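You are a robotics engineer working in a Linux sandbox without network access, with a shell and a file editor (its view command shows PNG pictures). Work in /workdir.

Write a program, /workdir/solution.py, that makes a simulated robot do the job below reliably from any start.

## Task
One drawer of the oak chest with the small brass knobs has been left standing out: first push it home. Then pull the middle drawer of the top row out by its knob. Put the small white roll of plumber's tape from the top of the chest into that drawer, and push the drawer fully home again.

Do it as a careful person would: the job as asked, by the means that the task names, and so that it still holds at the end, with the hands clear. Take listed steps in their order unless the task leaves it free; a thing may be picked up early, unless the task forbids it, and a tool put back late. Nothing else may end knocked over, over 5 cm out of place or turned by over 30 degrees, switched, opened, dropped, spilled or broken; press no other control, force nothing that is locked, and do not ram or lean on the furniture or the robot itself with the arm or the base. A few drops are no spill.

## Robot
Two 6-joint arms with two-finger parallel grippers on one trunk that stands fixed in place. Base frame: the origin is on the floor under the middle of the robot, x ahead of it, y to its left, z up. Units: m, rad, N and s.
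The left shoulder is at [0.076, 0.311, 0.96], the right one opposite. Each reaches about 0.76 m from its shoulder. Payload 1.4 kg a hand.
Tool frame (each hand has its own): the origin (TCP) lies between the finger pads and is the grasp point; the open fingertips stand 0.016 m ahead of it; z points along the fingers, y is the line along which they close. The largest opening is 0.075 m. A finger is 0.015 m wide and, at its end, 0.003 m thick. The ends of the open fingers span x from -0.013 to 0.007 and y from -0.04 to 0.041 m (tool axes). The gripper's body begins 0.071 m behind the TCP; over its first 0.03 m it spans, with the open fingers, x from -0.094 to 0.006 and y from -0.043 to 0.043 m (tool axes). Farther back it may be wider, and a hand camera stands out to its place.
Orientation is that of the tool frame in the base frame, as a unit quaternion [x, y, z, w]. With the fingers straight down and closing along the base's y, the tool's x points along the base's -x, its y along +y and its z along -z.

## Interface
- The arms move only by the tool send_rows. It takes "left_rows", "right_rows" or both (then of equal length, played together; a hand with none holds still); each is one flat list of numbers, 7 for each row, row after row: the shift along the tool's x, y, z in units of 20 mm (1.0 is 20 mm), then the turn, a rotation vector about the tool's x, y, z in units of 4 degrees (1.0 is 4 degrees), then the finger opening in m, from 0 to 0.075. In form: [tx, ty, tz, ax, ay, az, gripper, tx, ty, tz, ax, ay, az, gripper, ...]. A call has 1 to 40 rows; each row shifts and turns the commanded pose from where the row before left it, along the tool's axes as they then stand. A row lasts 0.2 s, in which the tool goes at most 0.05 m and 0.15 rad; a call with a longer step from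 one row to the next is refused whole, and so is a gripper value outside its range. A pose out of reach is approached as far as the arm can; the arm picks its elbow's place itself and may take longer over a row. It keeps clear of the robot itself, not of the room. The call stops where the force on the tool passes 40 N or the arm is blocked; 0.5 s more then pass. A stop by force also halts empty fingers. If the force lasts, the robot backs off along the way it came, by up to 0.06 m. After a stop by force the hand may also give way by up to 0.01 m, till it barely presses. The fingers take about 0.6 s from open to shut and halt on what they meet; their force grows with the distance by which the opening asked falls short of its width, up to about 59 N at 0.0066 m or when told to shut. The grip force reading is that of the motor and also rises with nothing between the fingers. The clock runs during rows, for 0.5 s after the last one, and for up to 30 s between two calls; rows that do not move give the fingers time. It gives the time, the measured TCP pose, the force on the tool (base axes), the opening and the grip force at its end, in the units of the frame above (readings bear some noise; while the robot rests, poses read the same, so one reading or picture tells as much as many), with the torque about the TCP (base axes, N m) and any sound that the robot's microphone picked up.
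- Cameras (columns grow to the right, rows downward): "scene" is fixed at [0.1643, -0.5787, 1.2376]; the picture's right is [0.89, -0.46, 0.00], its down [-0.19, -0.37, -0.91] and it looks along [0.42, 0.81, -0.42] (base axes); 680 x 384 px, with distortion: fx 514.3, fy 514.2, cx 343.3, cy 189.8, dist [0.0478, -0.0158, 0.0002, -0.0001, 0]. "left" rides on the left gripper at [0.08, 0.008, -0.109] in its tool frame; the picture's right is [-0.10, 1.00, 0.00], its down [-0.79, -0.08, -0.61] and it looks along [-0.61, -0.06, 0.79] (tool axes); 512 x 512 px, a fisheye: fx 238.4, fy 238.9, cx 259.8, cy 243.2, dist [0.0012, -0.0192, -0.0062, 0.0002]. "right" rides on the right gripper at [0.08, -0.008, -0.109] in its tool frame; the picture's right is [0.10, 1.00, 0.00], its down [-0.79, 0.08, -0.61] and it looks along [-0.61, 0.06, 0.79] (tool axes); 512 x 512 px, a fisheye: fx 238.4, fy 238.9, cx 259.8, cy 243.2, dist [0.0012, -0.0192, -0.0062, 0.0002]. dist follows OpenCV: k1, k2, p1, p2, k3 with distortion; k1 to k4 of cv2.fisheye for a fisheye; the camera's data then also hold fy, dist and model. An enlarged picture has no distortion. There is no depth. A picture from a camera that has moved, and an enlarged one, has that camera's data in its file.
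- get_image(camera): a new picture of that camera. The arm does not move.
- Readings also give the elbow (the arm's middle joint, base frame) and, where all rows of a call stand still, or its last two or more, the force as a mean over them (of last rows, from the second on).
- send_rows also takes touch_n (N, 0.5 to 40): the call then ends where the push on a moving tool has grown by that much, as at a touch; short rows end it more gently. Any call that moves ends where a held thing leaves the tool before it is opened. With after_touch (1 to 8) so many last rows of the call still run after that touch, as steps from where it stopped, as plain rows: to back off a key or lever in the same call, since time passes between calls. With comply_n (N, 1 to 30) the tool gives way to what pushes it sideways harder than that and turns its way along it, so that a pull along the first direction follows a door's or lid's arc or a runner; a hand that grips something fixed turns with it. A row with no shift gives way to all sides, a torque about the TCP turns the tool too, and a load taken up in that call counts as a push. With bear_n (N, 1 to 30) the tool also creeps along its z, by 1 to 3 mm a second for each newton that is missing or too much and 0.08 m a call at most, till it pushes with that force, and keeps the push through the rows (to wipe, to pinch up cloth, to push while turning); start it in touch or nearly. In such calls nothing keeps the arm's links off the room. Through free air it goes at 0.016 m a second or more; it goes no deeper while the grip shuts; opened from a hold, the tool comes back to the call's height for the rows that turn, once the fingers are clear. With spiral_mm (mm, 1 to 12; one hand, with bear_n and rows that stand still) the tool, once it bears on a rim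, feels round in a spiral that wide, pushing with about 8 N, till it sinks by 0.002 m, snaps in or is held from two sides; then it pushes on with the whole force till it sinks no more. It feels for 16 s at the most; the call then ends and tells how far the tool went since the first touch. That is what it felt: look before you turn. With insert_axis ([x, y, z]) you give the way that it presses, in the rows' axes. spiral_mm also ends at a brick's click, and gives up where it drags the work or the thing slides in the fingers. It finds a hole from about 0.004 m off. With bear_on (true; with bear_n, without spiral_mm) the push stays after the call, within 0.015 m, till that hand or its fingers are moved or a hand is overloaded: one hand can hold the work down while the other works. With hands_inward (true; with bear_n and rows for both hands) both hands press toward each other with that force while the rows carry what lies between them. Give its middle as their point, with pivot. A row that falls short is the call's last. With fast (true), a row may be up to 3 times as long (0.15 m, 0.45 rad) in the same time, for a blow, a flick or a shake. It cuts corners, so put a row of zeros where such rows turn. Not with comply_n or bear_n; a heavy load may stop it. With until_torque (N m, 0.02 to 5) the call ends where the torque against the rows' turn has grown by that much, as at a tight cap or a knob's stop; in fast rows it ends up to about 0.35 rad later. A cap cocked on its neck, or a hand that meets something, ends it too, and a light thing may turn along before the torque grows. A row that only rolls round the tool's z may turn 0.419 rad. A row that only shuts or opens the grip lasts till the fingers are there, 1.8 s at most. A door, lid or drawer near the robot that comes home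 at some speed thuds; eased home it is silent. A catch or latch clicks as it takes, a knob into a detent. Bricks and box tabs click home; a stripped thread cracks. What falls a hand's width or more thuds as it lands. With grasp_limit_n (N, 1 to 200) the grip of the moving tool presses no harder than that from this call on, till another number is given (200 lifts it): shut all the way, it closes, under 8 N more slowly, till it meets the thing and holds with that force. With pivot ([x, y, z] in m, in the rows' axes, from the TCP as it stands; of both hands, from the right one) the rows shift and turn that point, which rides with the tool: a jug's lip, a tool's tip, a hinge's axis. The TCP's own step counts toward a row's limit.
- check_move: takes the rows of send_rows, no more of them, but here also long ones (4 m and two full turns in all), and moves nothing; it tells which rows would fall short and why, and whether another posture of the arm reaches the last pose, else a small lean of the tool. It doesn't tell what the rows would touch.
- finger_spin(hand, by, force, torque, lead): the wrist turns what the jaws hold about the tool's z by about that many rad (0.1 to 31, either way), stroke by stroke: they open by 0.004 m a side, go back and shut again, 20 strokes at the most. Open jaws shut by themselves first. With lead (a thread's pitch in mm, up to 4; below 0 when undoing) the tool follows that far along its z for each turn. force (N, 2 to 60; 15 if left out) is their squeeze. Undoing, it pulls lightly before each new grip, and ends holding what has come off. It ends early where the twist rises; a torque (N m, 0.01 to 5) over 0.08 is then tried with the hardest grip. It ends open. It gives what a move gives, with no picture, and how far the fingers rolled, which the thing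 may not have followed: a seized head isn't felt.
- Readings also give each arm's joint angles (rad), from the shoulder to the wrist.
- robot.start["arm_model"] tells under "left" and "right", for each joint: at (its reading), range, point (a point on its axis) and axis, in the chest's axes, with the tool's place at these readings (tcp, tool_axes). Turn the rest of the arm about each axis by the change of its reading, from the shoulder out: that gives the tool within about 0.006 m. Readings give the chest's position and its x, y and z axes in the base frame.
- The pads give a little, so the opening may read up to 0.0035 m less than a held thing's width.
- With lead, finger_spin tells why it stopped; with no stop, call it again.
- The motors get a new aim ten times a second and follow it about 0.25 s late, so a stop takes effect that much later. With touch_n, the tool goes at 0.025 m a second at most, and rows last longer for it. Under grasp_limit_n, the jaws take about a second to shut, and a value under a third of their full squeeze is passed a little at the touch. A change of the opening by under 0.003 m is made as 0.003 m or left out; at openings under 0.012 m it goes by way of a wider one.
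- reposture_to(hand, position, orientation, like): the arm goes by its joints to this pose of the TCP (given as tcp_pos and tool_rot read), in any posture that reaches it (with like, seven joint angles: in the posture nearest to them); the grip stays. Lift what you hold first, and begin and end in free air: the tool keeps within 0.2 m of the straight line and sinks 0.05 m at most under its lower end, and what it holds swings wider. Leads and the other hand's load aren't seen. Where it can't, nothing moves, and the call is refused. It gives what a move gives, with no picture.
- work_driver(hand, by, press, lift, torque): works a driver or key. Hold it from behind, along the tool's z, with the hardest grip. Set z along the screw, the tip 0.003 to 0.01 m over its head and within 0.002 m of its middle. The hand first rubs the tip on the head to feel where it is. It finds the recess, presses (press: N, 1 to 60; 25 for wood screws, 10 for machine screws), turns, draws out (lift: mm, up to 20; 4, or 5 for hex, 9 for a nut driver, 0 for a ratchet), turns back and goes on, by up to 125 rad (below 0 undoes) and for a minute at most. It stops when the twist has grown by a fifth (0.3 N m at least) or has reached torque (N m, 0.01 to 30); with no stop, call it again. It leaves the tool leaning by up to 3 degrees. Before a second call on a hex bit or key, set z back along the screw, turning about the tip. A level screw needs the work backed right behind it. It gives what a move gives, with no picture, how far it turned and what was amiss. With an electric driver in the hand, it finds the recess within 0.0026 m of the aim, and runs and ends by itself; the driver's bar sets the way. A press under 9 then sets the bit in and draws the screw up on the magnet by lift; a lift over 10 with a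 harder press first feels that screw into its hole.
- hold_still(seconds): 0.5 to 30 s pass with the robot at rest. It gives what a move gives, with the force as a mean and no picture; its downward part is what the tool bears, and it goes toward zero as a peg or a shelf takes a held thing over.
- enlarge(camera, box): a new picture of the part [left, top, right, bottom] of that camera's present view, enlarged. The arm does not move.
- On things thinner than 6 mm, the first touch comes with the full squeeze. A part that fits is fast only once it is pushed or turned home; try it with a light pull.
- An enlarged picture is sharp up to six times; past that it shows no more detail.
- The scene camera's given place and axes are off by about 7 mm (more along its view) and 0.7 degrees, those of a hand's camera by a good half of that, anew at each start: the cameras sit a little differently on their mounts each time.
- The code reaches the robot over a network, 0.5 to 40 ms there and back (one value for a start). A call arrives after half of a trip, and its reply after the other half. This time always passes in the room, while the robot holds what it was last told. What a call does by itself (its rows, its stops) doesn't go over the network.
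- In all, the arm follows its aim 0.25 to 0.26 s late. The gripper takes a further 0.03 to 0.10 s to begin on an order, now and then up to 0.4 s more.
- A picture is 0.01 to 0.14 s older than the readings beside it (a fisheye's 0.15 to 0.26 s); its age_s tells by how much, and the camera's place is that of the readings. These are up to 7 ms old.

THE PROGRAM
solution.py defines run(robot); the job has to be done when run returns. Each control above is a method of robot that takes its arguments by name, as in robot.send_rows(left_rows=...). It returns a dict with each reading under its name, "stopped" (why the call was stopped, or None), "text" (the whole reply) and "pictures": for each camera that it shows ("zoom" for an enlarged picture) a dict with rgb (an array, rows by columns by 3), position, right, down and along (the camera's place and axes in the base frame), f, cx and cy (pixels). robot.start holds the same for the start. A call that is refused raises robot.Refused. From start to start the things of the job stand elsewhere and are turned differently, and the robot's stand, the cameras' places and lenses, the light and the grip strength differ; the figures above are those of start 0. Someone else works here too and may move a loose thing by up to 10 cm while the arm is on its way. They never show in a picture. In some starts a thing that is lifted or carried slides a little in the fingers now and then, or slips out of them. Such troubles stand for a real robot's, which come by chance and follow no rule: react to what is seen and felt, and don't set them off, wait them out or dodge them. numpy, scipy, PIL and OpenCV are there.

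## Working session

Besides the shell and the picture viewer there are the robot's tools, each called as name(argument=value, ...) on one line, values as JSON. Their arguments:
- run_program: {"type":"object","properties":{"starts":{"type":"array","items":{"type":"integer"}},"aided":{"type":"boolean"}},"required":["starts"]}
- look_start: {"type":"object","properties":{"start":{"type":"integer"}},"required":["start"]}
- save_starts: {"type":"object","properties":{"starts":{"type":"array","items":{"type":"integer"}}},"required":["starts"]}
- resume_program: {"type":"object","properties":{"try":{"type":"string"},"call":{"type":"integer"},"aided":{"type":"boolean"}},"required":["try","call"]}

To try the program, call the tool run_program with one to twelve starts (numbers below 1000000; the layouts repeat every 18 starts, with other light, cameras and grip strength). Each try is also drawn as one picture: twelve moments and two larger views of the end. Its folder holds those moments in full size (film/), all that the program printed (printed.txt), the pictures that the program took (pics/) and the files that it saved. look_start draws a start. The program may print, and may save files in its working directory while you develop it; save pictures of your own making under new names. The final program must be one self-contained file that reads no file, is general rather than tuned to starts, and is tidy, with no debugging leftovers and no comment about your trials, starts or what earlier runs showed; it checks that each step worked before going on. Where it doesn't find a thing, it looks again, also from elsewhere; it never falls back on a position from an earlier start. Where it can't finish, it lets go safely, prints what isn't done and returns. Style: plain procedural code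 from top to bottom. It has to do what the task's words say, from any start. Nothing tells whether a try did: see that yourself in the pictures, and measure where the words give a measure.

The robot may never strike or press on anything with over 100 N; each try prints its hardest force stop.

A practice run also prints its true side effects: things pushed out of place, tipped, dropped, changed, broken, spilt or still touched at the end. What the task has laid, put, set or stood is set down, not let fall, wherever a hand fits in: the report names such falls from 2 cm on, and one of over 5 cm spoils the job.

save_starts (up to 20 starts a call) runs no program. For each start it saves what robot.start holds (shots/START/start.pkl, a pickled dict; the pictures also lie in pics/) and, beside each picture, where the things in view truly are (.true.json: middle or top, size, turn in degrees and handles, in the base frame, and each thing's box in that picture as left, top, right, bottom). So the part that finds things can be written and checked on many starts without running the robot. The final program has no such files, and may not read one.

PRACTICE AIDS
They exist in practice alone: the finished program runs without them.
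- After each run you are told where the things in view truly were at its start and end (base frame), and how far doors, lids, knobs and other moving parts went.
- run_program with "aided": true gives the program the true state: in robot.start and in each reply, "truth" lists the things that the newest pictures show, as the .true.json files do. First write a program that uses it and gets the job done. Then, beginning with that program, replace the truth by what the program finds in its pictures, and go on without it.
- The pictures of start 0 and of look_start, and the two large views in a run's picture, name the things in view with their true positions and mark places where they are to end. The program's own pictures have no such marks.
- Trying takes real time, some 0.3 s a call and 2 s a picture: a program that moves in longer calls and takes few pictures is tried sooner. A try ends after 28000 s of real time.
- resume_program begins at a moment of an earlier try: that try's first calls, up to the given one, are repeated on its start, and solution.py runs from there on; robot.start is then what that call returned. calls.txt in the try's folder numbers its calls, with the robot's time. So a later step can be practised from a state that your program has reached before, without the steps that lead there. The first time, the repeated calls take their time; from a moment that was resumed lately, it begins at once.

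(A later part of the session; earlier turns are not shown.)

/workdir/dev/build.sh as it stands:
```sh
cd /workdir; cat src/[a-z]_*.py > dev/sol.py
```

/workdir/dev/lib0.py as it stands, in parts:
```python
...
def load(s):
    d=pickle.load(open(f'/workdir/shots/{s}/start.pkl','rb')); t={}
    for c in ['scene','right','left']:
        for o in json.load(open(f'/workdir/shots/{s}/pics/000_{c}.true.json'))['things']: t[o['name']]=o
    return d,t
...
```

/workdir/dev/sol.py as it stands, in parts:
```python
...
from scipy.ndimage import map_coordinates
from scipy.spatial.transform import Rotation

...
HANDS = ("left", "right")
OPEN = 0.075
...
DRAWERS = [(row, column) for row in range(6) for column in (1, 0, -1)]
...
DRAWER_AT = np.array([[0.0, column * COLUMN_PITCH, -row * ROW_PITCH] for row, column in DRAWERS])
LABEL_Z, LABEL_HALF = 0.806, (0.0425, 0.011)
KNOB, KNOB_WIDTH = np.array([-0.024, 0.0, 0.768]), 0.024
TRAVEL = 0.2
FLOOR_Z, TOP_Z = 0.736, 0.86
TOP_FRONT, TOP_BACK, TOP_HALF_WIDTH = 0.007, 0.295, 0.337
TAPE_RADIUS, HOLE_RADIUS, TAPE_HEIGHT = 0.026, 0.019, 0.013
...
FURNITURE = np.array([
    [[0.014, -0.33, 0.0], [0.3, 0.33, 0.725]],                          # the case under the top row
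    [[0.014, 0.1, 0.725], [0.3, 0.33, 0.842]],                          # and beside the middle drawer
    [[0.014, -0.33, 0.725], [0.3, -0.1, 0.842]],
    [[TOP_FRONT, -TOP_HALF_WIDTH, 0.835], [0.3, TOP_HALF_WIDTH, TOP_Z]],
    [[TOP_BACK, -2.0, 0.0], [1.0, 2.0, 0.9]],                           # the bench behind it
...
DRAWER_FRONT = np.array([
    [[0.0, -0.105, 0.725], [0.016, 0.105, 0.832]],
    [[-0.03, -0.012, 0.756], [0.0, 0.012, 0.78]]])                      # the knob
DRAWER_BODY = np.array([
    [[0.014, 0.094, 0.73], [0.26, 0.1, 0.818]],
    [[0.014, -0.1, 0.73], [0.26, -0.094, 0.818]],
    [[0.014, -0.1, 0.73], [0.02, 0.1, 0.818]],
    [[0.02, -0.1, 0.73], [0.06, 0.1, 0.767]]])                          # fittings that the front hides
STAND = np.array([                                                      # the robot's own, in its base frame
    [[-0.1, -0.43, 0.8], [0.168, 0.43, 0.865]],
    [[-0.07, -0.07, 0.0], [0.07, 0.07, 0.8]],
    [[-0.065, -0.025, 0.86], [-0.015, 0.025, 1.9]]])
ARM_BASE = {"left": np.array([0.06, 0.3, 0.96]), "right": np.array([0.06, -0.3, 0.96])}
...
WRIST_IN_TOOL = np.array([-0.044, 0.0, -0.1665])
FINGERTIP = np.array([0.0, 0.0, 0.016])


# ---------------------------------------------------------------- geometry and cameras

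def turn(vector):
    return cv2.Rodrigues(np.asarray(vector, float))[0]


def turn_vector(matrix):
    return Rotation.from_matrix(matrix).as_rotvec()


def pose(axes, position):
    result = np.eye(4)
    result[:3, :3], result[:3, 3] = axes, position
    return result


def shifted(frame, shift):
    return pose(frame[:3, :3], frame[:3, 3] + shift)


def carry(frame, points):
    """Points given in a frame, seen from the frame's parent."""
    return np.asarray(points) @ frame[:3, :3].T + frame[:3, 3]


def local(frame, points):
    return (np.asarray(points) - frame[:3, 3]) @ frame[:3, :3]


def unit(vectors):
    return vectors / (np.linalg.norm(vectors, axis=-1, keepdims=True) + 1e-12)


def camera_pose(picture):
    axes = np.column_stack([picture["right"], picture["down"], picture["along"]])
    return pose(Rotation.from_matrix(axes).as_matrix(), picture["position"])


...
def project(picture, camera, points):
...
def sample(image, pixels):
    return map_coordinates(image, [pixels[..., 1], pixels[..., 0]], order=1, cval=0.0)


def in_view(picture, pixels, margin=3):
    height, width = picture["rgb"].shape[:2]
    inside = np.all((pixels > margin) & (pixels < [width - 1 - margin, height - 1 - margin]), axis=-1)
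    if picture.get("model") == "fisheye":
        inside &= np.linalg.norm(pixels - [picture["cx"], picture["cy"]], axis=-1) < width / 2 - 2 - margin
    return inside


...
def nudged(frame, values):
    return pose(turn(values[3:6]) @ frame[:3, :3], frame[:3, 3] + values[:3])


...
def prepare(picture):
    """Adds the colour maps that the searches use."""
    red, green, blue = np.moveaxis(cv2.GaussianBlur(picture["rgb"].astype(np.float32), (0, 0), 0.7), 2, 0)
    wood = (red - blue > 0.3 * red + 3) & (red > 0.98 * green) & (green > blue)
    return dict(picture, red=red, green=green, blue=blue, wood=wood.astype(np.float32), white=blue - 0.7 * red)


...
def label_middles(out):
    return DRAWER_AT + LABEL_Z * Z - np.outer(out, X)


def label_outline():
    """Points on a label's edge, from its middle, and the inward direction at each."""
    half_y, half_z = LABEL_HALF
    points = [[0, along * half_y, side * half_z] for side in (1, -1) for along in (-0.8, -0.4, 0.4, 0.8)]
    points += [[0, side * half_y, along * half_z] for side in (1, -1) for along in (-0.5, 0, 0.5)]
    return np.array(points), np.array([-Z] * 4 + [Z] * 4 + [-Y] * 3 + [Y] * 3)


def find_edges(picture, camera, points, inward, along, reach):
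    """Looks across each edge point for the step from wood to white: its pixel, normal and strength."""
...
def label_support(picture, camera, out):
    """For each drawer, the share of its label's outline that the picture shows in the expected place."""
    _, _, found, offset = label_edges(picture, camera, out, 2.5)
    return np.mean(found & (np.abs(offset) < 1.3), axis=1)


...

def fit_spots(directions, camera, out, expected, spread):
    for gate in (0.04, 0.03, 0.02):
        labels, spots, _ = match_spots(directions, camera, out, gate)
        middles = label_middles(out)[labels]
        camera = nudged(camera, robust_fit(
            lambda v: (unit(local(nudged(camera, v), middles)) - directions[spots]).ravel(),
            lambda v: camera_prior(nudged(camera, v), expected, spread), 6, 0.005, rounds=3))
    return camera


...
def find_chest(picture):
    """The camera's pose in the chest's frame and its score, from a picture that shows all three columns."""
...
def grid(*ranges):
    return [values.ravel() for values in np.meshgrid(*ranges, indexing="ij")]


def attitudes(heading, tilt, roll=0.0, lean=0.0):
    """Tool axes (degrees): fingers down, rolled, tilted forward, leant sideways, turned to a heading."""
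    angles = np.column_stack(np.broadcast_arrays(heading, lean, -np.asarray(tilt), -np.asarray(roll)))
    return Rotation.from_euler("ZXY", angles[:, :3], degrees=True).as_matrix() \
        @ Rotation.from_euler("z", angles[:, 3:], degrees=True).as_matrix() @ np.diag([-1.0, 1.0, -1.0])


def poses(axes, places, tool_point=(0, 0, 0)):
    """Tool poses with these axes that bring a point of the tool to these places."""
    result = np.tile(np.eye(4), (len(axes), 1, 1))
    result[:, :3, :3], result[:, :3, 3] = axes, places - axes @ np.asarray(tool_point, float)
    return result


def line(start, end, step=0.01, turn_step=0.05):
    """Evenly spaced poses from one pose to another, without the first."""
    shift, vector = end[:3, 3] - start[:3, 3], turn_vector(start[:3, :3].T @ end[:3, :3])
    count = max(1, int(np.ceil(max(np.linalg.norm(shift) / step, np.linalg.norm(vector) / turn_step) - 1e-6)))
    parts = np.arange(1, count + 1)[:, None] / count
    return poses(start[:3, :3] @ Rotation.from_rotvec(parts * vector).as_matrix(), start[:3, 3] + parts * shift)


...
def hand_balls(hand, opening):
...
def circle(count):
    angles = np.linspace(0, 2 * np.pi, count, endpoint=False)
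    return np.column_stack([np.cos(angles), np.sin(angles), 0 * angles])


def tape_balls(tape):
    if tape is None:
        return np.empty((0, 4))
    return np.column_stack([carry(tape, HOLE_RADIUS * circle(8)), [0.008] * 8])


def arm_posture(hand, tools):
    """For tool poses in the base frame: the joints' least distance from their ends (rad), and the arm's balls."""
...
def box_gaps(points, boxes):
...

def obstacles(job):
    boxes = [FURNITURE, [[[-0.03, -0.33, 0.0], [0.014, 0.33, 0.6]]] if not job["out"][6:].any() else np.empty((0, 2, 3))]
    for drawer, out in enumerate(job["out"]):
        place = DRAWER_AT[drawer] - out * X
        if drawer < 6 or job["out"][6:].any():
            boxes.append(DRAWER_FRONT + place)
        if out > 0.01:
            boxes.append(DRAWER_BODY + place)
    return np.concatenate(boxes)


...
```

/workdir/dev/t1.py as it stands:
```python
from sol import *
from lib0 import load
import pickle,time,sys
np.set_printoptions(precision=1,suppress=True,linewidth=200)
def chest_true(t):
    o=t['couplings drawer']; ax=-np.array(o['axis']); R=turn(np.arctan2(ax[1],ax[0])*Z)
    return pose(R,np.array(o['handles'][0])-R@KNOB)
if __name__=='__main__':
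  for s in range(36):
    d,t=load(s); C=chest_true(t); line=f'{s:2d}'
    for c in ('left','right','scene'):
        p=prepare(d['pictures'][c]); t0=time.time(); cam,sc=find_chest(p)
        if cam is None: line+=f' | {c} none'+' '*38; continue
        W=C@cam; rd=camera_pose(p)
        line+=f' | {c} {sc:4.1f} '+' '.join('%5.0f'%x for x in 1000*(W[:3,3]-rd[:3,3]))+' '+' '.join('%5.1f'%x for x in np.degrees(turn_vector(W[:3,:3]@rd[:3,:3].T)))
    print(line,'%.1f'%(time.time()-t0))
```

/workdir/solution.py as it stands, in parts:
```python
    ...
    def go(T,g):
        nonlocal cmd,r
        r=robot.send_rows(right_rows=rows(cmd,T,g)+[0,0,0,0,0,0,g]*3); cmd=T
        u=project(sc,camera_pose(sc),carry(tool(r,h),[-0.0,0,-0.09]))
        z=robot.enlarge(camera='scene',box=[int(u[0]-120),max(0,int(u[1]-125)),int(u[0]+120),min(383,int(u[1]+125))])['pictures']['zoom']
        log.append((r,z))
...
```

View /workdir/dev/a.png

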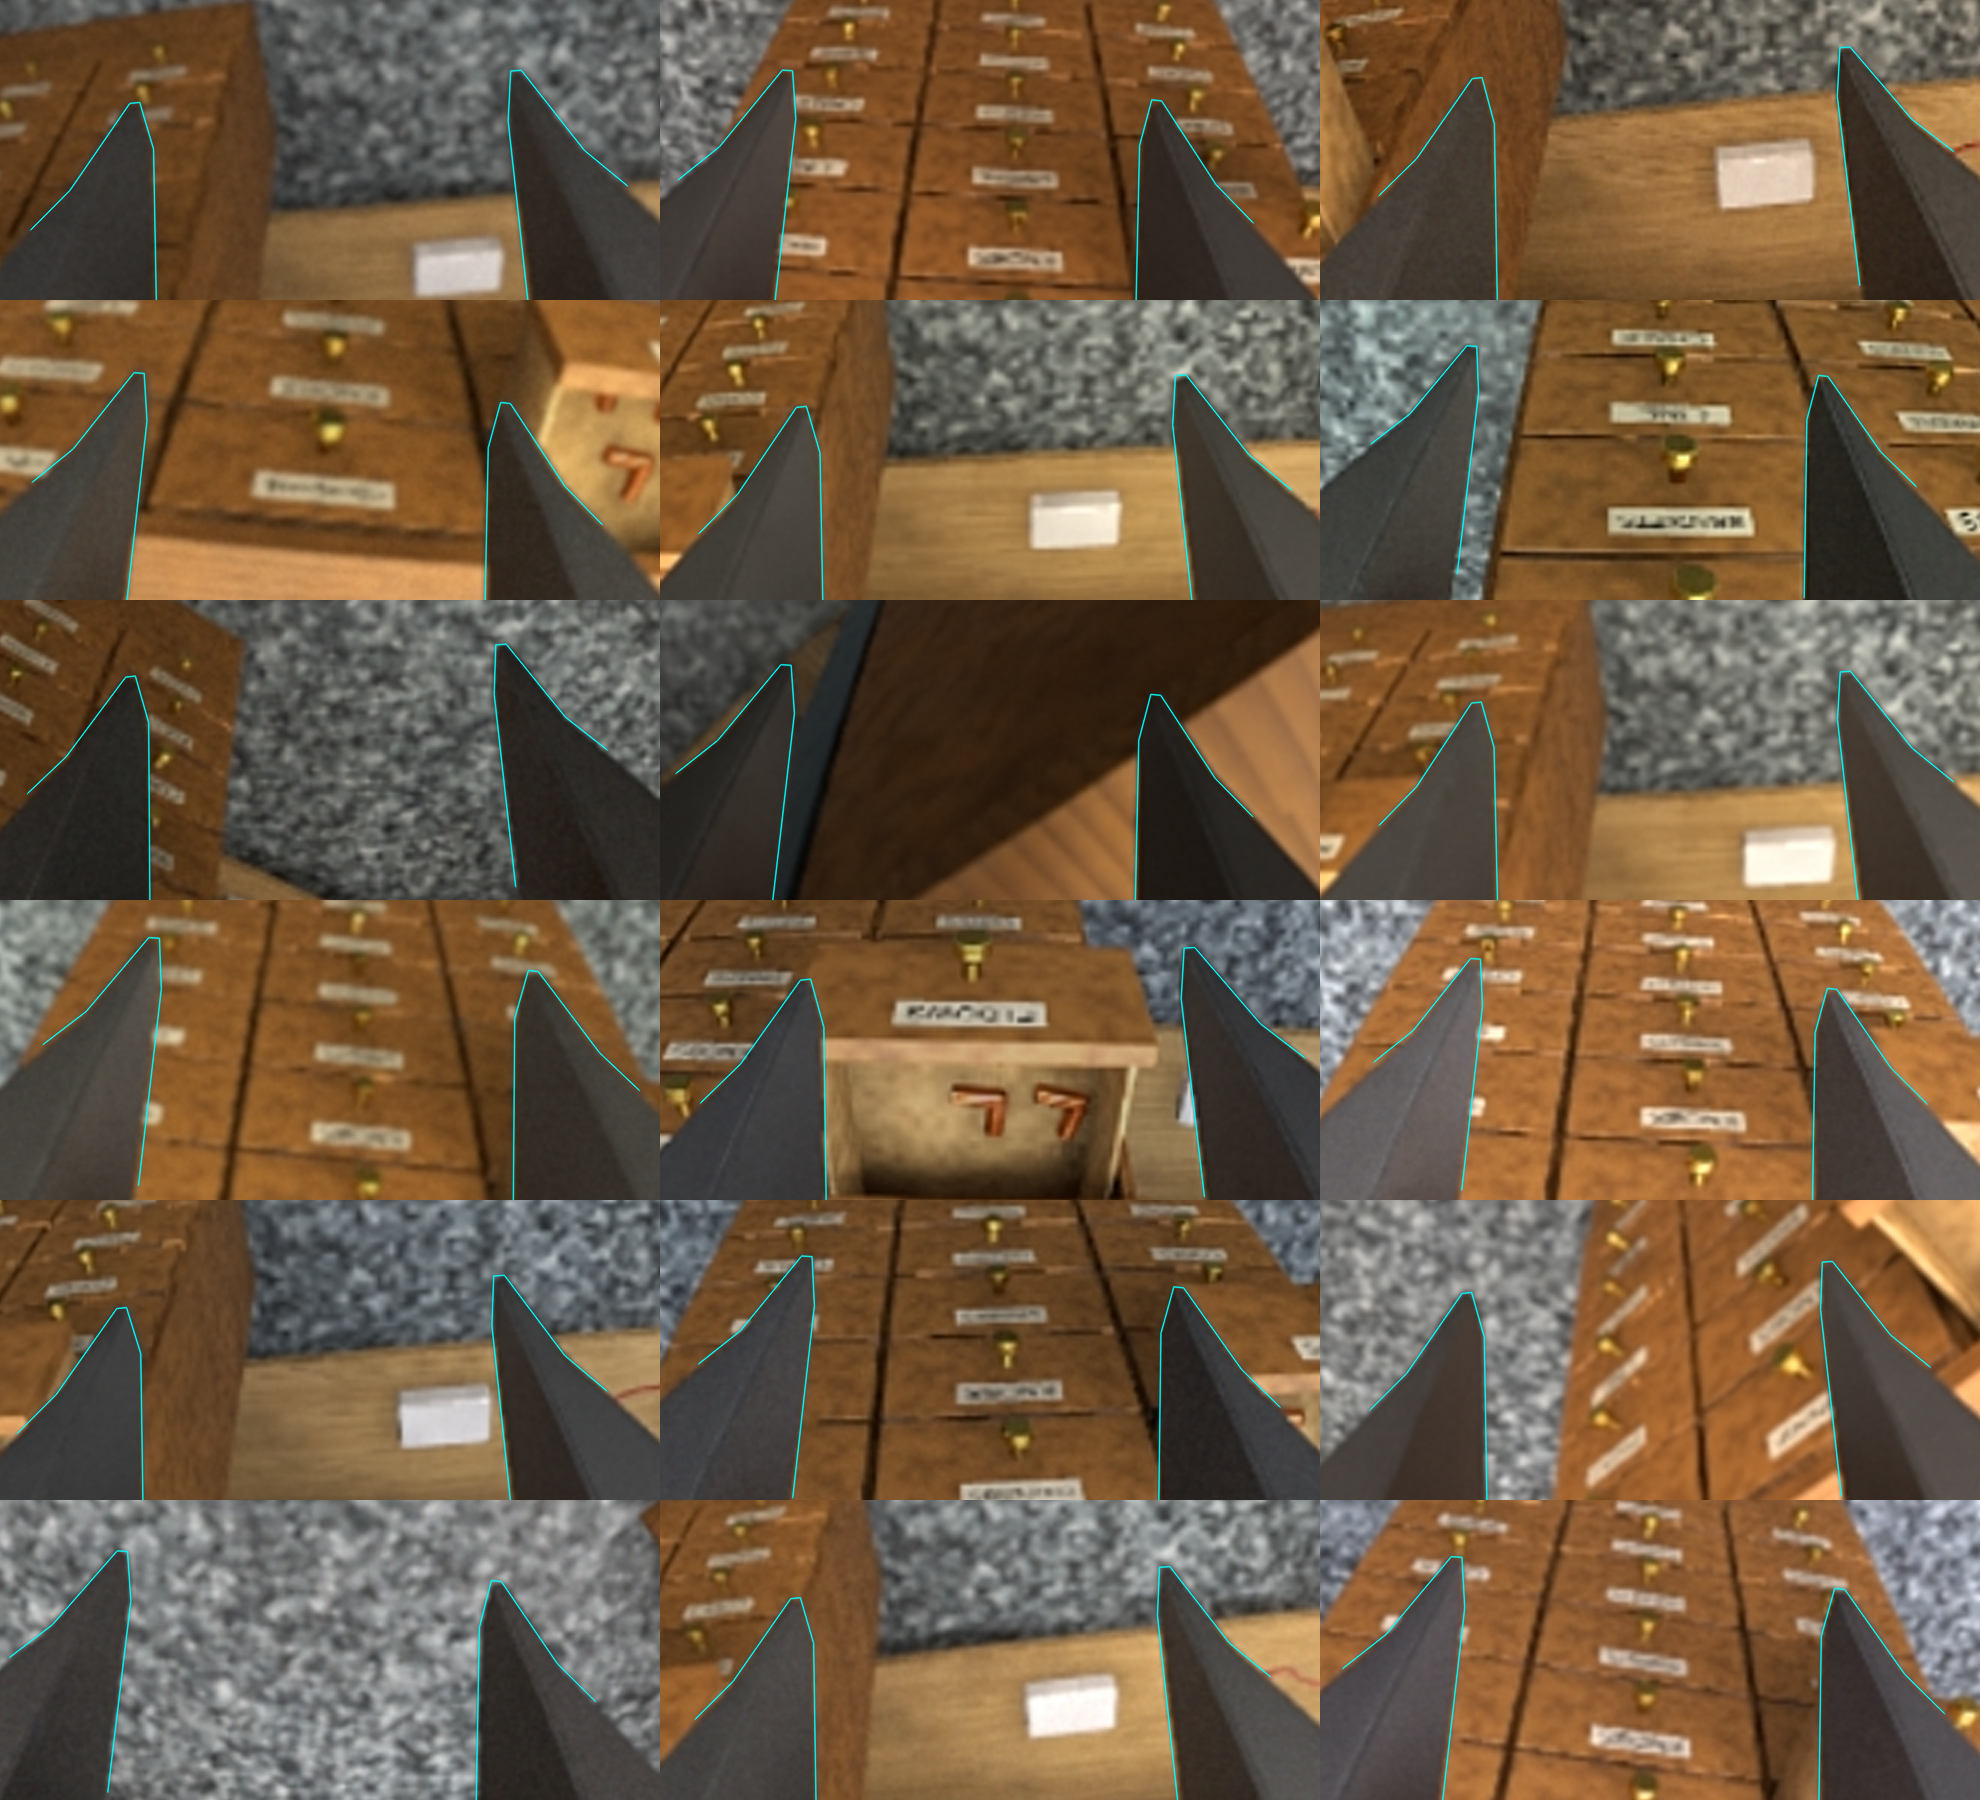

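```bash
cd /workdir && python - <<'E'
s=open('src/a_head.py').read()
s=s.replace('''FINGERTIP = np.array([0.0, 0.0, 0.016])
''','''FINGERTIP = np.array([0.0, 0.0, 0.016])
FINGER_CORNER = np.array([0.007, 0.0, 0.016])                           # the lowest point of a tilted hand
FINGER_OUTLINE = np.array([[0.007, 0.012, -0.021], [0.007, 0.0074, -0.011], [0.007, 0.0022, 0.016],
                           FINGER_CORNER, [-0.005, 0.0, 0.016], [-0.03, 0.0, -0.016]])
''')
open('src/a_head.py','w').write(s)
E
cat > src/d_things.py <<'E'


def find_standing_out(picture, camera, out, drawer):
    """How far the picture shows this drawer's label standing out, and how clearly."""
    outline, inward = label_outline()
    travels = np.arange(-0.004, TRAVEL + 0.01, 0.001)
    middles = DRAWER_AT[drawer] + LABEL_Z * Z - np.outer(travels, X)
    points = middles[:, None] + outline
    edges, normals, strength = find_edges(picture, camera, points, inward, np.cross(inward, X), 2.5)
    offset = np.abs(np.sum((edges - project(picture, camera, points)) * normals, -1))
    support = np.mean((strength > 8) * np.clip(1.3 - 0.7 * offset, 0, 1), axis=1)
    others = (label_support(picture, camera, out) > 0.55) & (np.arange(len(DRAWERS)) != drawer)
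    apart = project(picture, camera, middles)[:, None] - project(picture, camera, label_middles(out)[others])
    support[(np.linalg.norm(apart, axis=2) < 6).any(1)] = 0
    return travels[support.argmax()], support.max()


# ---------------------------------------------------------------- seeing the fingers and the tape

def best_shift(score, steps):
    """The shift in space with the highest score, from ever finer grids (step, steps to each side)."""
    best = np.zeros(3)
    for step, count in steps:
        shifts = best + np.column_stack(grid(*[np.arange(-count, count + 1) * step] * 3))
        scores = score(shifts)
        best = shifts[scores.argmax()]
    return best, scores.max()


def outline_contrast(picture, image, camera, points, along, shifts):
    """For each shift of an outline, how much the image rises across it, from -1 to 1."""
    normals = unit(project(picture, camera, points + 1e-4 * along) - project(picture, camera, points))[:, ::-1] * [-1, 1]
    pixels = project(picture, camera, points + shifts[:, None])
    return np.tanh(sample(image, pixels + normals) - sample(image, pixels - normals)).mean(1)


def find_mount(picture, tool, opening):
    """The camera's true pose in the tool's frame, from the outline of the dark fingers."""
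    camera = np.linalg.inv(tool) @ camera_pose(picture)
    points, along = [], []
    for side in (1, -1):
        corners = (FINGER_OUTLINE + opening / 2 * Y) * [1, side, 1]
        for a, b, count in zip(corners[:-1], corners[1:], (3, 7, 2, 4, 7)):
            points += list(np.linspace(a, b, count + 2)[1:-1])
            along += [side * unit(b - a)] * count
    shift, _ = best_shift(lambda shifts: outline_contrast(picture, picture["red"] / 40, camera, np.array(points),
                                                          np.array(along), shifts), [(0.0012, 11), (0.0003, 6)])
    return shifted(camera, -shift)


def ring_contrast(picture, camera, places):
    """For each place of the tape's foot, how much whiter its rim is than its hole and its surroundings."""
    round_ = circle(12)
    near = (round_ @ (camera[:3, 3] - places).T).T[..., None] > 0
    tops = places[:, None] + TAPE_HEIGHT * Z
    rim, hole, outside = (project(picture, camera, points) for points in (
        tops + (TAPE_RADIUS + HOLE_RADIUS) / 2 * round_, tops + 0.5 * HOLE_RADIUS * round_,
        tops + 1.35 * TAPE_RADIUS * round_ - near * TAPE_HEIGHT * Z))
    white = picture["blue"] - 0.4 * picture["red"]
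    rise = sample(white, rim) - np.maximum(sample(white, hole), sample(white, outside))
    return np.mean(np.tanh(rise / 25) * in_view(picture, outside), axis=1)


def search_tape(picture, camera, low, high):
    """The likeliest place of the tape's foot on a level patch, and how clearly it shows there."""
    places = np.column_stack(grid(np.arange(low[0], high[0], 0.003), np.arange(low[1], high[1], 0.003), low[2]))
    scores = ring_contrast(picture, camera, places)
    return places[scores.argmax()], scores.max()


def fit_tape(picture, camera, place):
    """Refines the tape's place in all three directions on its edges, which gives its distance by its size."""
    round_ = circle(32)
    near = (round_ @ (camera[:3, 3] - place) > TAPE_RADIUS)[:, None]
    points = place + TAPE_HEIGHT * Z + np.vstack([TAPE_RADIUS * round_ - near * TAPE_HEIGHT * Z, HOLE_RADIUS * round_])
    along = np.vstack([np.cross(round_, Z), np.cross(Z, round_)])
    pale = 8 * picture["blue"] / (picture["red"] + 10)
    shift, score = best_shift(lambda shifts: outline_contrast(picture, pale, camera, points, along, shifts)
                              - (shifts[:, 2] / 0.03) ** 2, [(0.001, 7), (0.0003, 5)])
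    return place + shift, score
E
sh dev/build.sh; cd dev; cat > t11.py <<'E'
from sol import *
import pickle, kin0, time, os
from lib0 import load
from t1 import chest_true
np.set_printoptions(precision=1,suppress=True,linewidth=200)
if not os.path.exists('startcams.pkl'):
    pickle.dump({(s,h):find_chest(prepare(load(s)[0]['pictures'][h]))[0] for s in range(36) for h in HANDS},open('startcams.pkl','wb'))
cams=pickle.load(open('startcams.pkl','rb'))
for s in range(36):
    d,t=load(s); C=chest_true(t); tape=local(C,t['thread tape']['centre']); tape[2]=0.86; o=f'{s:2d}'
    for c in ('scene','left','right'):
        p=prepare(d['pictures'][c]); cam=np.linalg.inv(C)@camera_pose(p) if c=='scene' else cams[s,c]
        if cam is None: continue
        t0=time.time(); pl,sc=search_tape(p,cam,[0.0,-0.34,TOP_Z],[0.3,0.34])
        o+=f' | {c} {sc:.2f} {1000*(pl-tape)[0]:4.0f} {1000*(pl-tape)[1]:4.0f}'
        if c!='scene':
            out=np.zeros(18); sup=label_support(p,cam,out)
            R=sorted([(round(b,2),k,round(a,3)) for k in range(18) if sup[k]<0.4 for a,b in [find_standing_out(p,cam,out,k)]],reverse=True)[:2]
            o+=' '+' '.join(f'({b:.2f} d{k} {a:.3f})' for b,k,a in R)
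    print(o,'%.1f'%(time.time()-t0))
L=pickle.load(open('../runs/004_start2/log.pkl','rb')); cams=pickle.load(open('cams.pkl','rb'))
d,t=load(2); C=chest_true(t); tape=local(C,t['thread tape']['centre']); tape[2]=0.86
for (r,f,z),cc in zip(L,cams):
    o=''
    for p,cam in zip((f,z),cc):
        p=prepare(p); pl,sc=search_tape(p,cam,[0.0,-0.34,TOP_Z],[0.3,0.34]); p2,s2=fit_tape(p,cam,pl)
        o+=f' | {sc:.2f} {1000*(pl-tape)} {s2:.2f} {1000*(p2-tape)}'
    print(o,1000*(cam[:3,3]-tape))
E
python t11.py
```

```text
 0 | scene 1.00    5   10 | left 0.80   -1    1 (0.42 d0 0.120) (0.37 d9 0.195) | right 0.98   -1   -2 (0.56 d0 0.120) (0.31 d3 0.097) 0.1
 1 | scene 1.00  -13    2 | left 1.00   -1    2 (0.95 d0 0.119) (0.50 d7 0.014) | right 0.23  161 -451 (0.81 d0 0.120) (0.33 d9 -0.001) 0.1
 2 | scene 0.98  -12    7 | left 0.86    0    1 (0.94 d0 0.119) (0.41 d4 0.146) | right 0.93   -3    1 (0.99 d0 0.120) (0.33 d3 0.106) 0.1
 3 | scene 0.94    8   -8 | left 0.85   -1    1 (0.55 d0 0.121) (0.21 d3 0.118) 0.1
 4 | scene 1.00  -11    3 | left 0.83   -2    3 (0.93 d0 0.120) (0.36 d6 0.159) | right 0.28  -17 -246 (0.40 d0 0.122) (0.35 d5 0.001) 0.1
 5 | scene 0.67  -27  -35 | left 0.97    3    1 (0.99 d0 0.120) (0.35 d3 0.004) | right 0.37  147 -317 (0.94 d0 0.120) (0.36 d5 0.000) 0.1
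 6 | scene 0.94    5   33 | left 0.80   -1    3 (0.97 d0 0.120) (0.41 d4 0.124) | right 0.25 -121 -303 (0.94 d0 0.121) (0.33 d6 0.061) 0.1
 7 | scene 0.99   16  -34 | left 0.29   76   53 (0.93 d0 0.120) (0.52 d3 0.064) | right 0.12 -182 -118 (0.29 d9 -0.001) (0.21 d4 0.000) 0.1
 8 | scene 1.00    5    2 | left 0.83   -1    2 (0.91 d0 0.119) (0.42 d4 0.145) | right 0.27   47 -274 (0.29 d0 0.121) (0.28 d3 0.076) 0.1
 9 | scene 0.94   -3   10 | left 1.00    0    1 (0.74 d0 0.120) (0.41 d4 0.178) | right 0.76    3    1 (0.62 d0 0.120) (0.34 d3 0.109) 0.1
10 | scene 0.97   29  -13 | left 0.23  -88 -217 (0.94 d0 0.120) (0.29 d9 0.122) | right 0.97    2    2 (0.90 d0 0.120) (0.38 d3 0.110) 0.1
11 | scene 0.99  -15   28 | left 0.98    3    1 (0.97 d0 0.119) (0.36 d1 -0.002) | right 0.62    0    1 (0.96 d0 0.120) (0.33 d4 0.174) 0.1
12 | scene 1.00   -8   -3 | left 0.98    1    0 (0.94 d0 0.120) (0.36 d4 0.000) | right 0.80    1    0 (0.85 d0 0.120) (0.32 d3 0.106) 0.1
13 | scene 1.00    8  -10 | left 0.64   -1    5 (0.81 d0 0.119) (0.40 d4 0.144) | right 0.36 -142  374 (0.96 d0 0.120) (0.36 d5 0.000) 0.1
14 | scene 0.95    9  -49 | left 0.97    3    2 (0.87 d0 0.121) (0.39 d4 0.175) | right 0.39    3   -1 (0.91 d0 0.120) (0.32 d3 0.104) 0.1
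15 | scene 1.00   -5   -2 | left 0.44    1    4 (0.95 d0 0.120) (0.29 d6 0.188) | right 0.85    1   -2 (0.77 d0 0.120) (0.35 d3 0.105) 0.1
16 | scene 1.00   21    5 | left 0.38    0   -4 (0.99 d0 0.119) (0.36 d3 0.019) | right 0.43    0    2 (0.92 d0 0.120) (0.37 d3 0.104) 0.1
17 | scene 1.00  -11    7 | left 0.97    1   -2 (0.95 d0 0.120) (0.39 d4 0.152) | right 0.30  148 -440 (0.95 d0 0.120) (0.29 d6 0.063) 0.1
18 | scene 1.00   23    7 | left 0.85    2    1 (0.40 d6 0.178) (0.37 d9 0.193) | right 0.89    2    1 (0.49 d0 0.120) (0.36 d2 -0.001) 0.1
19 | scene 0.99  -13    2 | left 1.00    2    2 (0.95 d0 0.120) (0.36 d3 0.070) | right 0.20   56 -502 (0.91 d0 0.120) (0.44 d3 0.114) 0.1
20 | scene 0.99   -9   10 | left 0.82    0    1 (0.93 d0 0.119) (0.41 d4 0.144) | right 0.97    0    1 (0.97 d0 0.120) (0.42 d6 -0.001) 0.1
21 | scene 0.97   41  -32 | left 0.15    5 -248 (0.49 d0 0.120) (0.40 d3 0.108) 0.1
22 | scene 1.00    1  -12 | left 0.84    1    3 (1.00 d0 0.120) (0.42 d4 0.138) | right 0.29    4    0 (0.84 d0 0.120) (0.33 d3 0.105) 0.1
23 | scene 0.96  -15  -29 | left 0.93    3    1 (0.98 d0 0.120) (0.39 d4 0.132) | right 0.31    3    1 (0.40 d0 0.120) (0.35 d3 0.110) 0.1
24 | scene 0.96   17  -27 | left 0.78    2    3 (0.87 d0 0.120) (0.38 d4 0.124) | right 0.50   -4    0 (0.35 d3 0.108) (0.13 d0 0.121) 0.1
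25 | scene 0.98   10  -31 | left 0.33    1    2 (0.86 d0 0.120) (0.54 d3 0.080) | right 0.13 -182 -130 (0.05 d9 0.004) (0.00 d6 -0.004) 0.1
26 | scene 0.99   -1    5 | left 0.68   -1    5 (0.82 d0 0.119) (0.39 d4 0.145) | right 0.33  116  251 (0.42 d0 0.121) (0.27 d3 0.074) 0.1
27 | scene 0.84   12   25 | left 0.09   63  169 (0.89 d0 0.120) (0.46 d3 0.166) | right 0.82    6    1 (0.82 d0 0.120) (0.36 d3 0.109) 0.1
28 | scene 0.98  -19   26 | left 0.29 -100 -217 (0.86 d0 0.120) (0.33 d6 0.011) | right 0.99    2    2 (0.91 d0 0.120) (0.37 d3 0.109) 0.1
29 | scene 1.00   12  -17 | left 0.60   -6    1 (0.98 d0 0.119) (0.60 d6 0.009) | right 0.72    3    1 (0.95 d0 0.120) (0.38 d4 0.143) 0.1
30 | scene 0.54    1  -84 | left 0.97    1    0 (0.94 d0 0.120) (0.30 d1 -0.004) | right 0.47    1    0 (0.89 d0 0.120) (0.38 d3 0.105) 0.1
31 | scene 1.00   26   17 | left 0.79    2    2 (0.98 d0 0.120) (0.41 d4 0.144) | right 0.31   68  212 (0.70 d0 0.120) (0.36 d2 0.000) 0.1
32 | scene 1.00   -3  -10 | left 0.93   -0    2 (0.91 d0 0.120) (0.38 d4 0.144) | right 0.25   -3  182 (0.97 d0 0.120) (0.32 d3 0.104) 0.1
33 | scene 1.00    1  -11 | left 0.47    1   -2 (0.48 d0 0.120) (0.34 d6 0.168) | right 0.48    1    1 (0.63 d0 0.120) (0.35 d3 0.105) 0.1
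34 | scene 0.99   18   11 | left 0.25  144   14 (0.36 d4 0.149) (0.35 d6 0.168) | right 0.58    3   -4 (0.56 d0 0.120) (0.36 d9 0.000) 0.2
35 | scene 0.99   -2   -2 | left 0.97    1    4 (0.93 d0 0.120) (0.38 d4 0.128) | right 0.79    1    1 (0.55 d0 0.120) (0.34 d3 0.109) 0.1
 | 0.34 [-72.  -8.   0.] 0.11 [-69.5  -1.4   4.7] | 0.33 [180.  91.   0.] 0.13 [173.5  99.5   2.3] [-458.4 -127.4   89. ]
 | 0.47 [ -33. -305.    0.] 0.11 [ -24.5 -299.2   -5. ] | 0.38 [ -42. -299.    0.] 0.10 [ -39.5 -290.8   -3. ] [-430.9  -33.3   -3.4]
 | 0.43 [ -87. -212.    0.] 0.21 [ -87.5 -220.5   -3.4] | 0.42 [-54.  -5.   0.] 0.23 [-62.5  -6.7   4.7] [-384.2  -24.1  -89.9]
 | 0.54 [-102. -305.    0.] 0.20 [-109.9 -307.5    6.4] | 0.41 [-60.  31.   0.] 0.19 [-68.5  33.8   4.8] [-334.1  -25.8  -90.4]
 | 0.40 [-69.  73.   0.] 0.14 [-77.5  65.8   5.4] | 0.46 [147.  85.   0.] 0.13 [138.5  92.3   2.1] [-323.1 -150.8  -99.2]
 | 0.45 [ -69. -275.    0.] 0.18 [ -76.5 -278.     3.4] | 0.41 [-69. -29.   0.] 0.09 [-77.5 -35.5   3.1] [-323.  -249.5  -98. ]
 | 0.34 [ -90. -155.    0.] 0.16 [ -98.5 -153.9    4.7] | 0.45 [ -90. -155.    0.] 0.11 [ -96.5 -151.6    6.4] [-366.1 -230.5  -72.5]
 | 0.93 [-3. -5.  0.] 0.62 [ 4.5  1.6 -2.3] | 0.93 [-6. -5.  0.] 0.77 [ 0.9 -0.8 -1.3] [-364.7 -228.8   94.7]
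 | 1.00 [ 0. -2.  0.] 0.87 [ 6.2  1.9 -2.3] | 1.00 [ 0. -2.  0.] 0.89 [ 4.1  0.7 -1.7] [-266.4  -91.2  101.7]
 | 1.00 [ 0. -2.  0.] 0.84 [-2.9 -3.3  0.3] | 1.00 [-3. -2.  0.] 0.86 [-1.3 -2.  -0.7] [-216.1  -86.8   82.1]
 | 0.36 [-60.  10.   0.] 0.15 [-62.1  17.    0.7] | 0.43 [-60.   4.   0.] 0.19 [-51.8   6.   -2. ] [-334.5  -75.7  140.4]
 | 0.22 [-93.   1.   0.] 0.09 [-96.7  -4.   -1.6] | 0.00 [-117. -359.    0.] 0.00 [-125.5 -367.5    0. ] [-354.9  -75.2    4.4]
```

```bash
cd /workdir && python - <<'E'
s=open('src/e_plan.py').read()
i=s.index('def obstacles(job):')
s=s[:i]+'''def read_tool(job, hand):
    reading = job["reading"]
    return pose(Rotation.from_quat(reading[hand + "_tool_rot"]).as_matrix(), reading[hand + "_tcp_pos"])


def tool_now(job, hand):
    """Where the tool truly is in the chest's frame, as far as the last look tells."""
    return np.linalg.inv(job["chest"]) @ read_tool(job, hand) @ job[hand]["error"]


def other(hand):
    return HANDS[1 - HANDS.index(hand)]


def with_out(job, drawer, out):
    return dict(job, out=np.where(np.arange(len(DRAWERS)) == drawer, out, job["out"]))


def chest_boxes(job):
    boxes = [FURNITURE]
    for drawer, out in enumerate(job["out"]):
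        if drawer < 6 or out > 0.01:
            boxes.append(DRAWER_FRONT + DRAWER_AT[drawer] - out * X)
        if out > 0.01:
            boxes.append(DRAWER_BODY + DRAWER_AT[drawer] - out * X)
    return np.concatenate(boxes)


def robot_boxes(job, hand):
    """The stand, and a box each round the other hand and its arm."""
    tool = read_tool(job, other(hand))
    parts = carry(tool, hand_balls(other(hand), OPEN)[:, :3]), arm_posture(other(hand), tool[None])[1][0]
    return np.concatenate([STAND, [[points.min(0) - 0.035, points.max(0) + 0.035] for points in parts]])


def clearance(job, hand, tools, opening, touching=False):
    """For tool poses in the chest's frame: the least gap to anything (m) and the joints' slack (rad).

    With touching, the fingers' ends may come right up to things."""
    chest = job["chest"]
    slack, arm = arm_posture(hand, chest @ tools @ np.linalg.inv(job[hand]["error"]))
    gaps = np.full(len(tools), -1.0)
    valid = slack > -0.1
    balls = np.vstack([hand_balls(hand, opening), tape_balls(job[hand]["load"])])
    radii = np.r_[balls[:, 3] - touching * 0.02 * np.clip((balls[:, 2] + 0.035) / 0.05, 0, 1), [0.036] * arm.shape[1]]
    middles = balls[:, :3] @ tools[valid, :3, :3].transpose(0, 2, 1) + tools[valid, None, :3, 3]
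    middles = np.concatenate([middles, local(chest, arm[valid])], axis=1)
    near = np.minimum(box_gaps(middles, chest_boxes(job)), box_gaps(carry(chest, middles), robot_boxes(job, hand)))
    gaps[valid] = (near - radii).min(1, initial=1.0)
    return gaps, slack


def ease(hand, stages, opening, touching=True):
    """How well each of many moves goes, up to about 1; under 0 it does not go.

    A stage is a state of the job, with the tool's pose in that state for each of the moves."""
    gaps, slack = np.ones((2, len(stages[0][1])))
    for job, tools in stages:
        going = (gaps > 0) & (slack > 0)
        more_gaps, more_slack = clearance(job, hand, tools[going], opening, touching)
        gaps[going], slack[going] = np.minimum(gaps[going], more_gaps), np.minimum(slack[going], more_slack)
    room, play = np.minimum((gaps - 0.002) / 0.018, 1), np.minimum((slack - 0.02) / 0.15, 1)
    return np.minimum(room, play) * (0.8 + 0.2 * np.clip(np.maximum(room, play), 0, 1))


def pose_distance(first, second):
    """All distances between two sets of poses; a turn counts by the arc of a point 0.12 m out."""
    cosine = (np.einsum("aij,bij->ab", first[:, :3, :3], second[:, :3, :3]) - 1) / 2
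    return np.hypot(np.linalg.norm(first[:, None, :3, 3] - second[:, :3, 3], axis=2),
                    0.12 * np.arccos(np.clip(cosine, -1, 1)))


def find_route(job, hand, goal, opening):
    """Poses to go through to the goal, well clear of everything except near the route's two ends."""
    ends = np.array([tool_now(job, hand), goal])
    end_gaps, end_slack = clearance(job, hand, ends, opening)

    def free(tools):
        gaps, slack = clearance(job, hand, tools, opening)
        away = pose_distance(tools, ends)
        return (gaps > (end_gaps - 0.003 + 0.12 * away).min(1, initial=margin)) \\
            & (slack > (end_slack - 0.02 + 0.2 * away).min(1, initial=2 * margin))

    random = np.random.default_rng(0)
    straight = np.concatenate([ends, ends, line(*ends, 0.05, 0.3)])
    for margin in (0.03, 0.025, 0.02):
        scatter = random.normal(size=(800, 6)) * random.uniform(0.1, 1, (800, 1)) * np.repeat([0.12, 0.45], 3)
        nodes = np.array([nudged(straight[k % len(straight)], values) for k, values in enumerate(scatter)])
        nodes = np.concatenate([ends, nodes[free(nodes)][:100]])
        costs, cleared = pose_distance(nodes, nodes) + 0.04, set()
        for _ in range(600):
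            lengths, before = dijkstra(costs, indices=0, return_predecessors=True)
            if np.isinf(lengths[1]):
                break
            route = [1]
            while route[0] != 0:
                route.insert(0, before[route[0]])
            for a, b in zip(route[:-1], route[1:]):
                if (a, b) not in cleared and not free(line(nodes[a], nodes[b])).all():
                    costs[a, b] = costs[b, a] = np.inf
                    break
                cleared.add((a, b))
            else:
                return nodes[route[1:]]
    raise RuntimeError(f"the {hand} arm has no clear way")
'''
open('src/e_plan.py','w').write(s)
s=open('src/a_head.py').read()
s=s.replace('''from scipy.spatial.transform''','''from scipy.sparse.csgraph import dijkstra
from scipy.spatial.transform''')
s=s.replace('''    [[TOP_FRONT, -TOP_HALF''','''    [[-0.03, -0.33, 0.0], [0.014, 0.33, 0.6]],                          # the lower drawers' knobs
    [[TOP_FRONT, -TOP_HALF''')
open('src/a_head.py','w').write(s)
s=open('src/c_chest.py').read()
s=s.replace("for gate in (0.04, 0.03, 0.02):","for gate in gates:").replace("def fit_spots(directions, camera, out, expected, spread):","def fit_spots(directions, camera, out, expected, spread, gates=(0.04, 0.03, 0.02)):")
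open('src/c_chest.py','w').write(s)
E
cat > src/f_move.py <<'E'


# ---------------------------------------------------------------- moving

def send(job, hand, rows, **options):
    """Plays rows and lets the arm come to rest. Tells whether they all ran."""
    rows = [[*row, job[hand]["opening"]] for row in [*rows, [0] * 6, [0] * 6]]
    for first in range(0, len(rows), 40):
        flat = [float(value) for row in rows[first:first + 40] for value in row]
        job["reading"] = job["robot"].send_rows(**{hand + "_rows": flat}, **options)
        if job["reading"]["stopped"]:
            return False
    return True


def width(job, hand):
    return job["reading"][hand + "_gripper_width"]


def set_fingers(job, hand, opening, force=200):
    job[hand]["opening"] = opening
    send(job, hand, [[0] * 6] * 3, grasp_limit_n=force)


def move(job, hand, goals, speed):
    """Goes straight from pose to pose, by the steps that would lead there from the tool's present place."""
    here, error, rows = tool_now(job, hand), job[hand]["error"], []
    for goal in goals:
        for tool in line(here, goal, 0.2 * speed, min(1.5 * speed, 0.12)):
            step = error @ np.linalg.inv(here) @ tool @ np.linalg.inv(error)
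            rows.append([*step[:3, 3] / 0.02, *np.degrees(turn_vector(step[:3, :3])) / 4])
            here = tool
    return send(job, hand, rows)


def settle(job, hand, goal, speed=0.05, within=0.002):
    """Goes straight to a pose and makes up for what the soft joints leave undone."""
    for _ in range(4):
        if pose_distance(tool_now(job, hand)[None], goal[None]) < within or not move(job, hand, [goal], speed):
            break


def travel(job, hand, goal, speed=0.15):
    """Goes to a pose in free air, round whatever is in the way."""
    for _ in range(3):
        move(job, hand, find_route(job, hand, goal, width(job, hand)), speed)
        if pose_distance(tool_now(job, hand)[None], goal[None]) < 0.03:
            return settle(job, hand, goal, within=0.005)
    raise RuntimeError(f"the {hand} arm is held up")


def park(job, hand):
    """Brings an idle hand back in front of its shoulder."""
    side = np.sign(ARM_BASE[hand][1])
    rest = poses(attitudes([30 * side], 15), ARM_BASE[hand] + [0.22, 0.17 * side, 0.07])
    if pose_distance(read_tool(job, hand)[None], rest) > 0.1:
        travel(job, hand, np.linalg.inv(job["chest"]) @ rest[0] @ job[hand]["error"])
E
cat > dev/probe.py <<'E'

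import pickle, time
def chest_true(things):
    o=[t for t in things if t['name']=='couplings drawer'][0]; ax=-np.array(o['axis']); R=turn(np.arctan2(ax[1],ax[0])*Z)
    return pose(R,np.array(o['handles'][0])-R@(KNOB-o['now']*X))
def run(robot):
    r=robot.start
    job=dict(robot=robot,reading=r,chest=chest_true(r['truth']),out=np.zeros(18)); job['out'][0]=0.12
    for h in HANDS: job[h]=dict(error=np.eye(4),load=None,opening=OPEN)
    log=[(h,r,r['pictures'][h]) for h in HANDS]; rng=np.random.default_rng(1)
    for h in HANDS: park(job,h)
    for h in HANDS:
        n=20000
        T=poses(attitudes(rng.uniform(-80,80,n),rng.uniform(15,70,n),rng.normal(0,10,n)),rng.uniform([-0.3,-0.3,0.75],[0.0,0.3,1.0],(n,3)))
        g,s=clearance(job,h,T,OPEN); cam=T@np.array([0.08,0,-0.109,1]); T=T[(g>0.05)&(s>0.1)&(cam[:,0]<-0.14)][:22]
        for t in T:
            t0=time.time(); travel(job,h,t); r=robot.get_image(camera=h); log.append((h,r,r['pictures'][h]))
            print(h,np.round(1000*(tool_now(job,h)-t)[:3,3]),r['time_s'])
        park(job,h)
    pickle.dump(log,open('log.pkl','wb'))
E
sh dev/build.sh; cat dev/sol.py dev/probe.py > solution.py
```

```text
(no output)
```

run_program(starts=[5,9,14], aided=true)

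```text
start 5: the program crashed; ended at 11 s after 4 calls; force stops 0; side effects: none; picture: runs/007_start5/film.png
truly, at the start (base frame, m): elbows drawer middle [0.539, 0.167, 0.765], slid to 0.12 (shut 0.0, open 0.2); couplings drawer middle [0.659, -0.05, 0.765], slid to 0.0 (shut 0.0, open 0.2); thread tape middle [0.621, 0.107, 0.866], turned -81.0 degrees; copper elbow middle [0.567, 0.172, 0.744], turned -95.0 degrees; copper elbow middle [0.567, 0.231, 0.744], turned -105.0 degrees
truly, at the end (base frame, m): elbows drawer middle [0.539, 0.167, 0.765], slid to 0.12 (shut 0.0, open 0.2); couplings drawer middle [0.659, -0.05, 0.765], slid to 0.0 (shut 0.0, open 0.2); thread tape middle [0.621, 0.107, 0.866], turned -81.0 degrees; hinges drawer middle [0.659, 0.167, 0.655], slid to 0.0 (shut 0.0, open 0.2); bobbers drawer middle [0.659, 0.167, 0.545], slid to 0.0 (shut 0.0, open 0.2)
truly, parts that move: elbows drawer slides from 0 (shut) to 200 (open) mm: 120 at the start, 120 to 120 on the way, 120 at the end; couplings drawer slides from 0 (shut) to 200 (open) mm: 0 at the start, 0 to 0 on the way, 0 at the end; hinges drawer slides from 0 (shut) to 200 (open) mm: 0 at the start, 0 to 0 on the way, 0 at the end; bobbers drawer slides from 0 (shut) to 200 (open) mm: 0 at the start, 0 to 0 on the way, 0 at the end
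Traceback (most recent call last):
  File "solution.py", line 681, in run
    print(h,np.round(1000*(tool_now(job,h)-t)[:3,3]),r['time_s'])
                                                     ~^^^^^^^^^^
KeyError: 'time_s'

start 9: the program crashed; ended at 11 s after 5 calls; force stops 0; side effects: none; picture: runs/007_start9/film.png
truly, at the start (base frame, m): elbows drawer middle [0.539, 0.167, 0.765], slid to 0.12 (shut 0.0, open 0.2); couplings drawer middle [0.659, -0.05, 0.765], slid to 0.0 (shut 0.0, open 0.2); thread tape middle [0.594, 0.101, 0.866], turned 33.0 degrees; pipe caps drawer middle [0.659, -0.267, 0.765], slid to 0.0 (shut 0.0, open 0.2); brackets drawer middle [0.659, -0.267, 0.655], slid to 0.0 (shut 0.0, open 0.2); copper elbow middle [0.567, 0.172, 0.744], turned -95.0 degrees; copper elbow middle [0.567, 0.231, 0.744], turned -105.0 degrees; knobs drawer middle [0.659, -0.05, 0.655], slid to 0.0 (shut 0.0, open 0.2); line drawer middle [0.659, -0.267, 0.545], slid to 0.0 (shut 0.0, open 0.2)
truly, at the end (base frame, m): elbows drawer middle [0.539, 0.167, 0.765], slid to 0.12 (shut 0.0, open 0.2); couplings drawer middle [0.659, -0.05, 0.765], slid to 0.0 (shut 0.0, open 0.2); thread tape middle [0.594, 0.101, 0.866], turned 33.0 degrees; copper elbow middle [0.567, 0.231, 0.744], turned -105.0 degrees; hinges drawer middle [0.659, 0.167, 0.655], slid to 0.0 (shut 0.0, open 0.2); bobbers drawer middle [0.659, 0.167, 0.545], slid to 0.0 (shut 0.0, open 0.2)
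truly, parts that move: elbows drawer slides from 0 (shut) to 200 (open) mm: 120 at the start, 120 to 120 on the way, 120 at the end; couplings drawer slides from 0 (shut) to 200 (open) mm: 0 at the start, 0 to 0 on the way, 0 at the end; pipe caps drawer slides from 0 (shut) to 200 (open) mm: 0 at the start, 0 to 0 on the way, 0 at the end; brackets drawer slides from 0 (shut) to 200 (open) mm: 0 at the start, 0 to 0 on the way, 0 at the end; knobs drawer slides from 0 (shut) to 200 (open) mm: 0 at the start, 0 to 0 on the way, 0 at the end; line drawer slides from 0 (shut) to 200 (open) mm: 0 at the start, 0 to 0 on the way, 0 at the end; hinges drawer slides from 0 (shut) to 200 (open) mm: 0 at the start, 0 to 0 on the way, 0 at the end; bobbers drawer slides from 0 (shut) to 200 (open) mm: 0 at the start, 0 to 0 on the way, 0 at the end
Traceback (most recent call last):
  File "solution.py", line 681, in run
    print(h,np.round(1000*(tool_now(job,h)-t)[:3,3]),r['time_s'])
                                                     ~^^^^^^^^^^
KeyError: 'time_s'

start 14: the program crashed; ended at 10 s after 4 calls; force stops 0; side effects: none; picture: runs/007_start14/film.png
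truly, at the start (base frame, m): elbows drawer middle [0.589, 0.167, 0.765], slid to 0.12 (shut 0.0, open 0.2); couplings drawer middle [0.709, -0.05, 0.765], slid to 0.0 (shut 0.0, open 0.2); thread tape middle [0.656, 0.073, 0.866], turned 30.0 degrees; pipe caps drawer middle [0.709, -0.267, 0.765], slid to 0.0 (shut 0.0, open 0.2); copper elbow middle [0.543, 0.122, 0.744], turned -84.0 degrees; brackets drawer middle [0.709, -0.267, 0.655], slid to 0.0 (shut 0.0, open 0.2); copper elbow middle [0.617, 0.172, 0.744], turned -95.0 degrees; copper elbow middle [0.617, 0.231, 0.744], turned -105.0 degrees
truly, at the end (base frame, m): elbows drawer middle [0.589, 0.167, 0.765], slid to 0.12 (shut 0.0, open 0.2); couplings drawer middle [0.709, -0.05, 0.765], slid to 0.0 (shut 0.0, open 0.2); thread tape middle [0.656, 0.073, 0.866], turned 30.0 degrees; copper elbow middle [0.543, 0.122, 0.744], turned -84.0 degrees; hinges drawer middle [0.709, 0.167, 0.655], slid to 0.0 (shut 0.0, open 0.2); bobbers drawer middle [0.709, 0.167, 0.545], slid to 0.0 (shut 0.0, open 0.2)
truly, parts that move: elbows drawer slides from 0 (shut) to 200 (open) mm: 120 at the start, 120 to 120 on the way, 120 at the end; couplings drawer slides from 0 (shut) to 200 (open) mm: 0 at the start, 0 to 0 on the way, 0 at the end; pipe caps drawer slides from 0 (shut) to 200 (open) mm: 0 at the start, 0 to 0 on the way, 0 at the end; brackets drawer slides from 0 (shut) to 200 (open) mm: 0 at the start, 0 to 0 on the way, 0 at the end; hinges drawer slides from 0 (shut) to 200 (open) mm: 0 at the start, 0 to 0 on the way, 0 at the end; bobbers drawer slides from 0 (shut) to 200 (open) mm: 0 at the start, 0 to 0 on the way, 0 at the end
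Traceback (most recent call last):
  File "solution.py", line 681, in run
    print(h,np.round(1000*(tool_now(job,h)-t)[:3,3]),r['time_s'])
                                                     ~^^^^^^^^^^
KeyError: 'time_s'
```

```bash
cd /workdir && sed -i "s/log.append((h,r,r\['pictures'\]\[h\]))/log.append((h,job['reading'],r['pictures'][h]))/; s/,r\['time_s'\])/,job['reading']['time_s'])/" dev/probe.py && cat dev/sol.py dev/probe.py > solution.py
```

```text
(no output)
```

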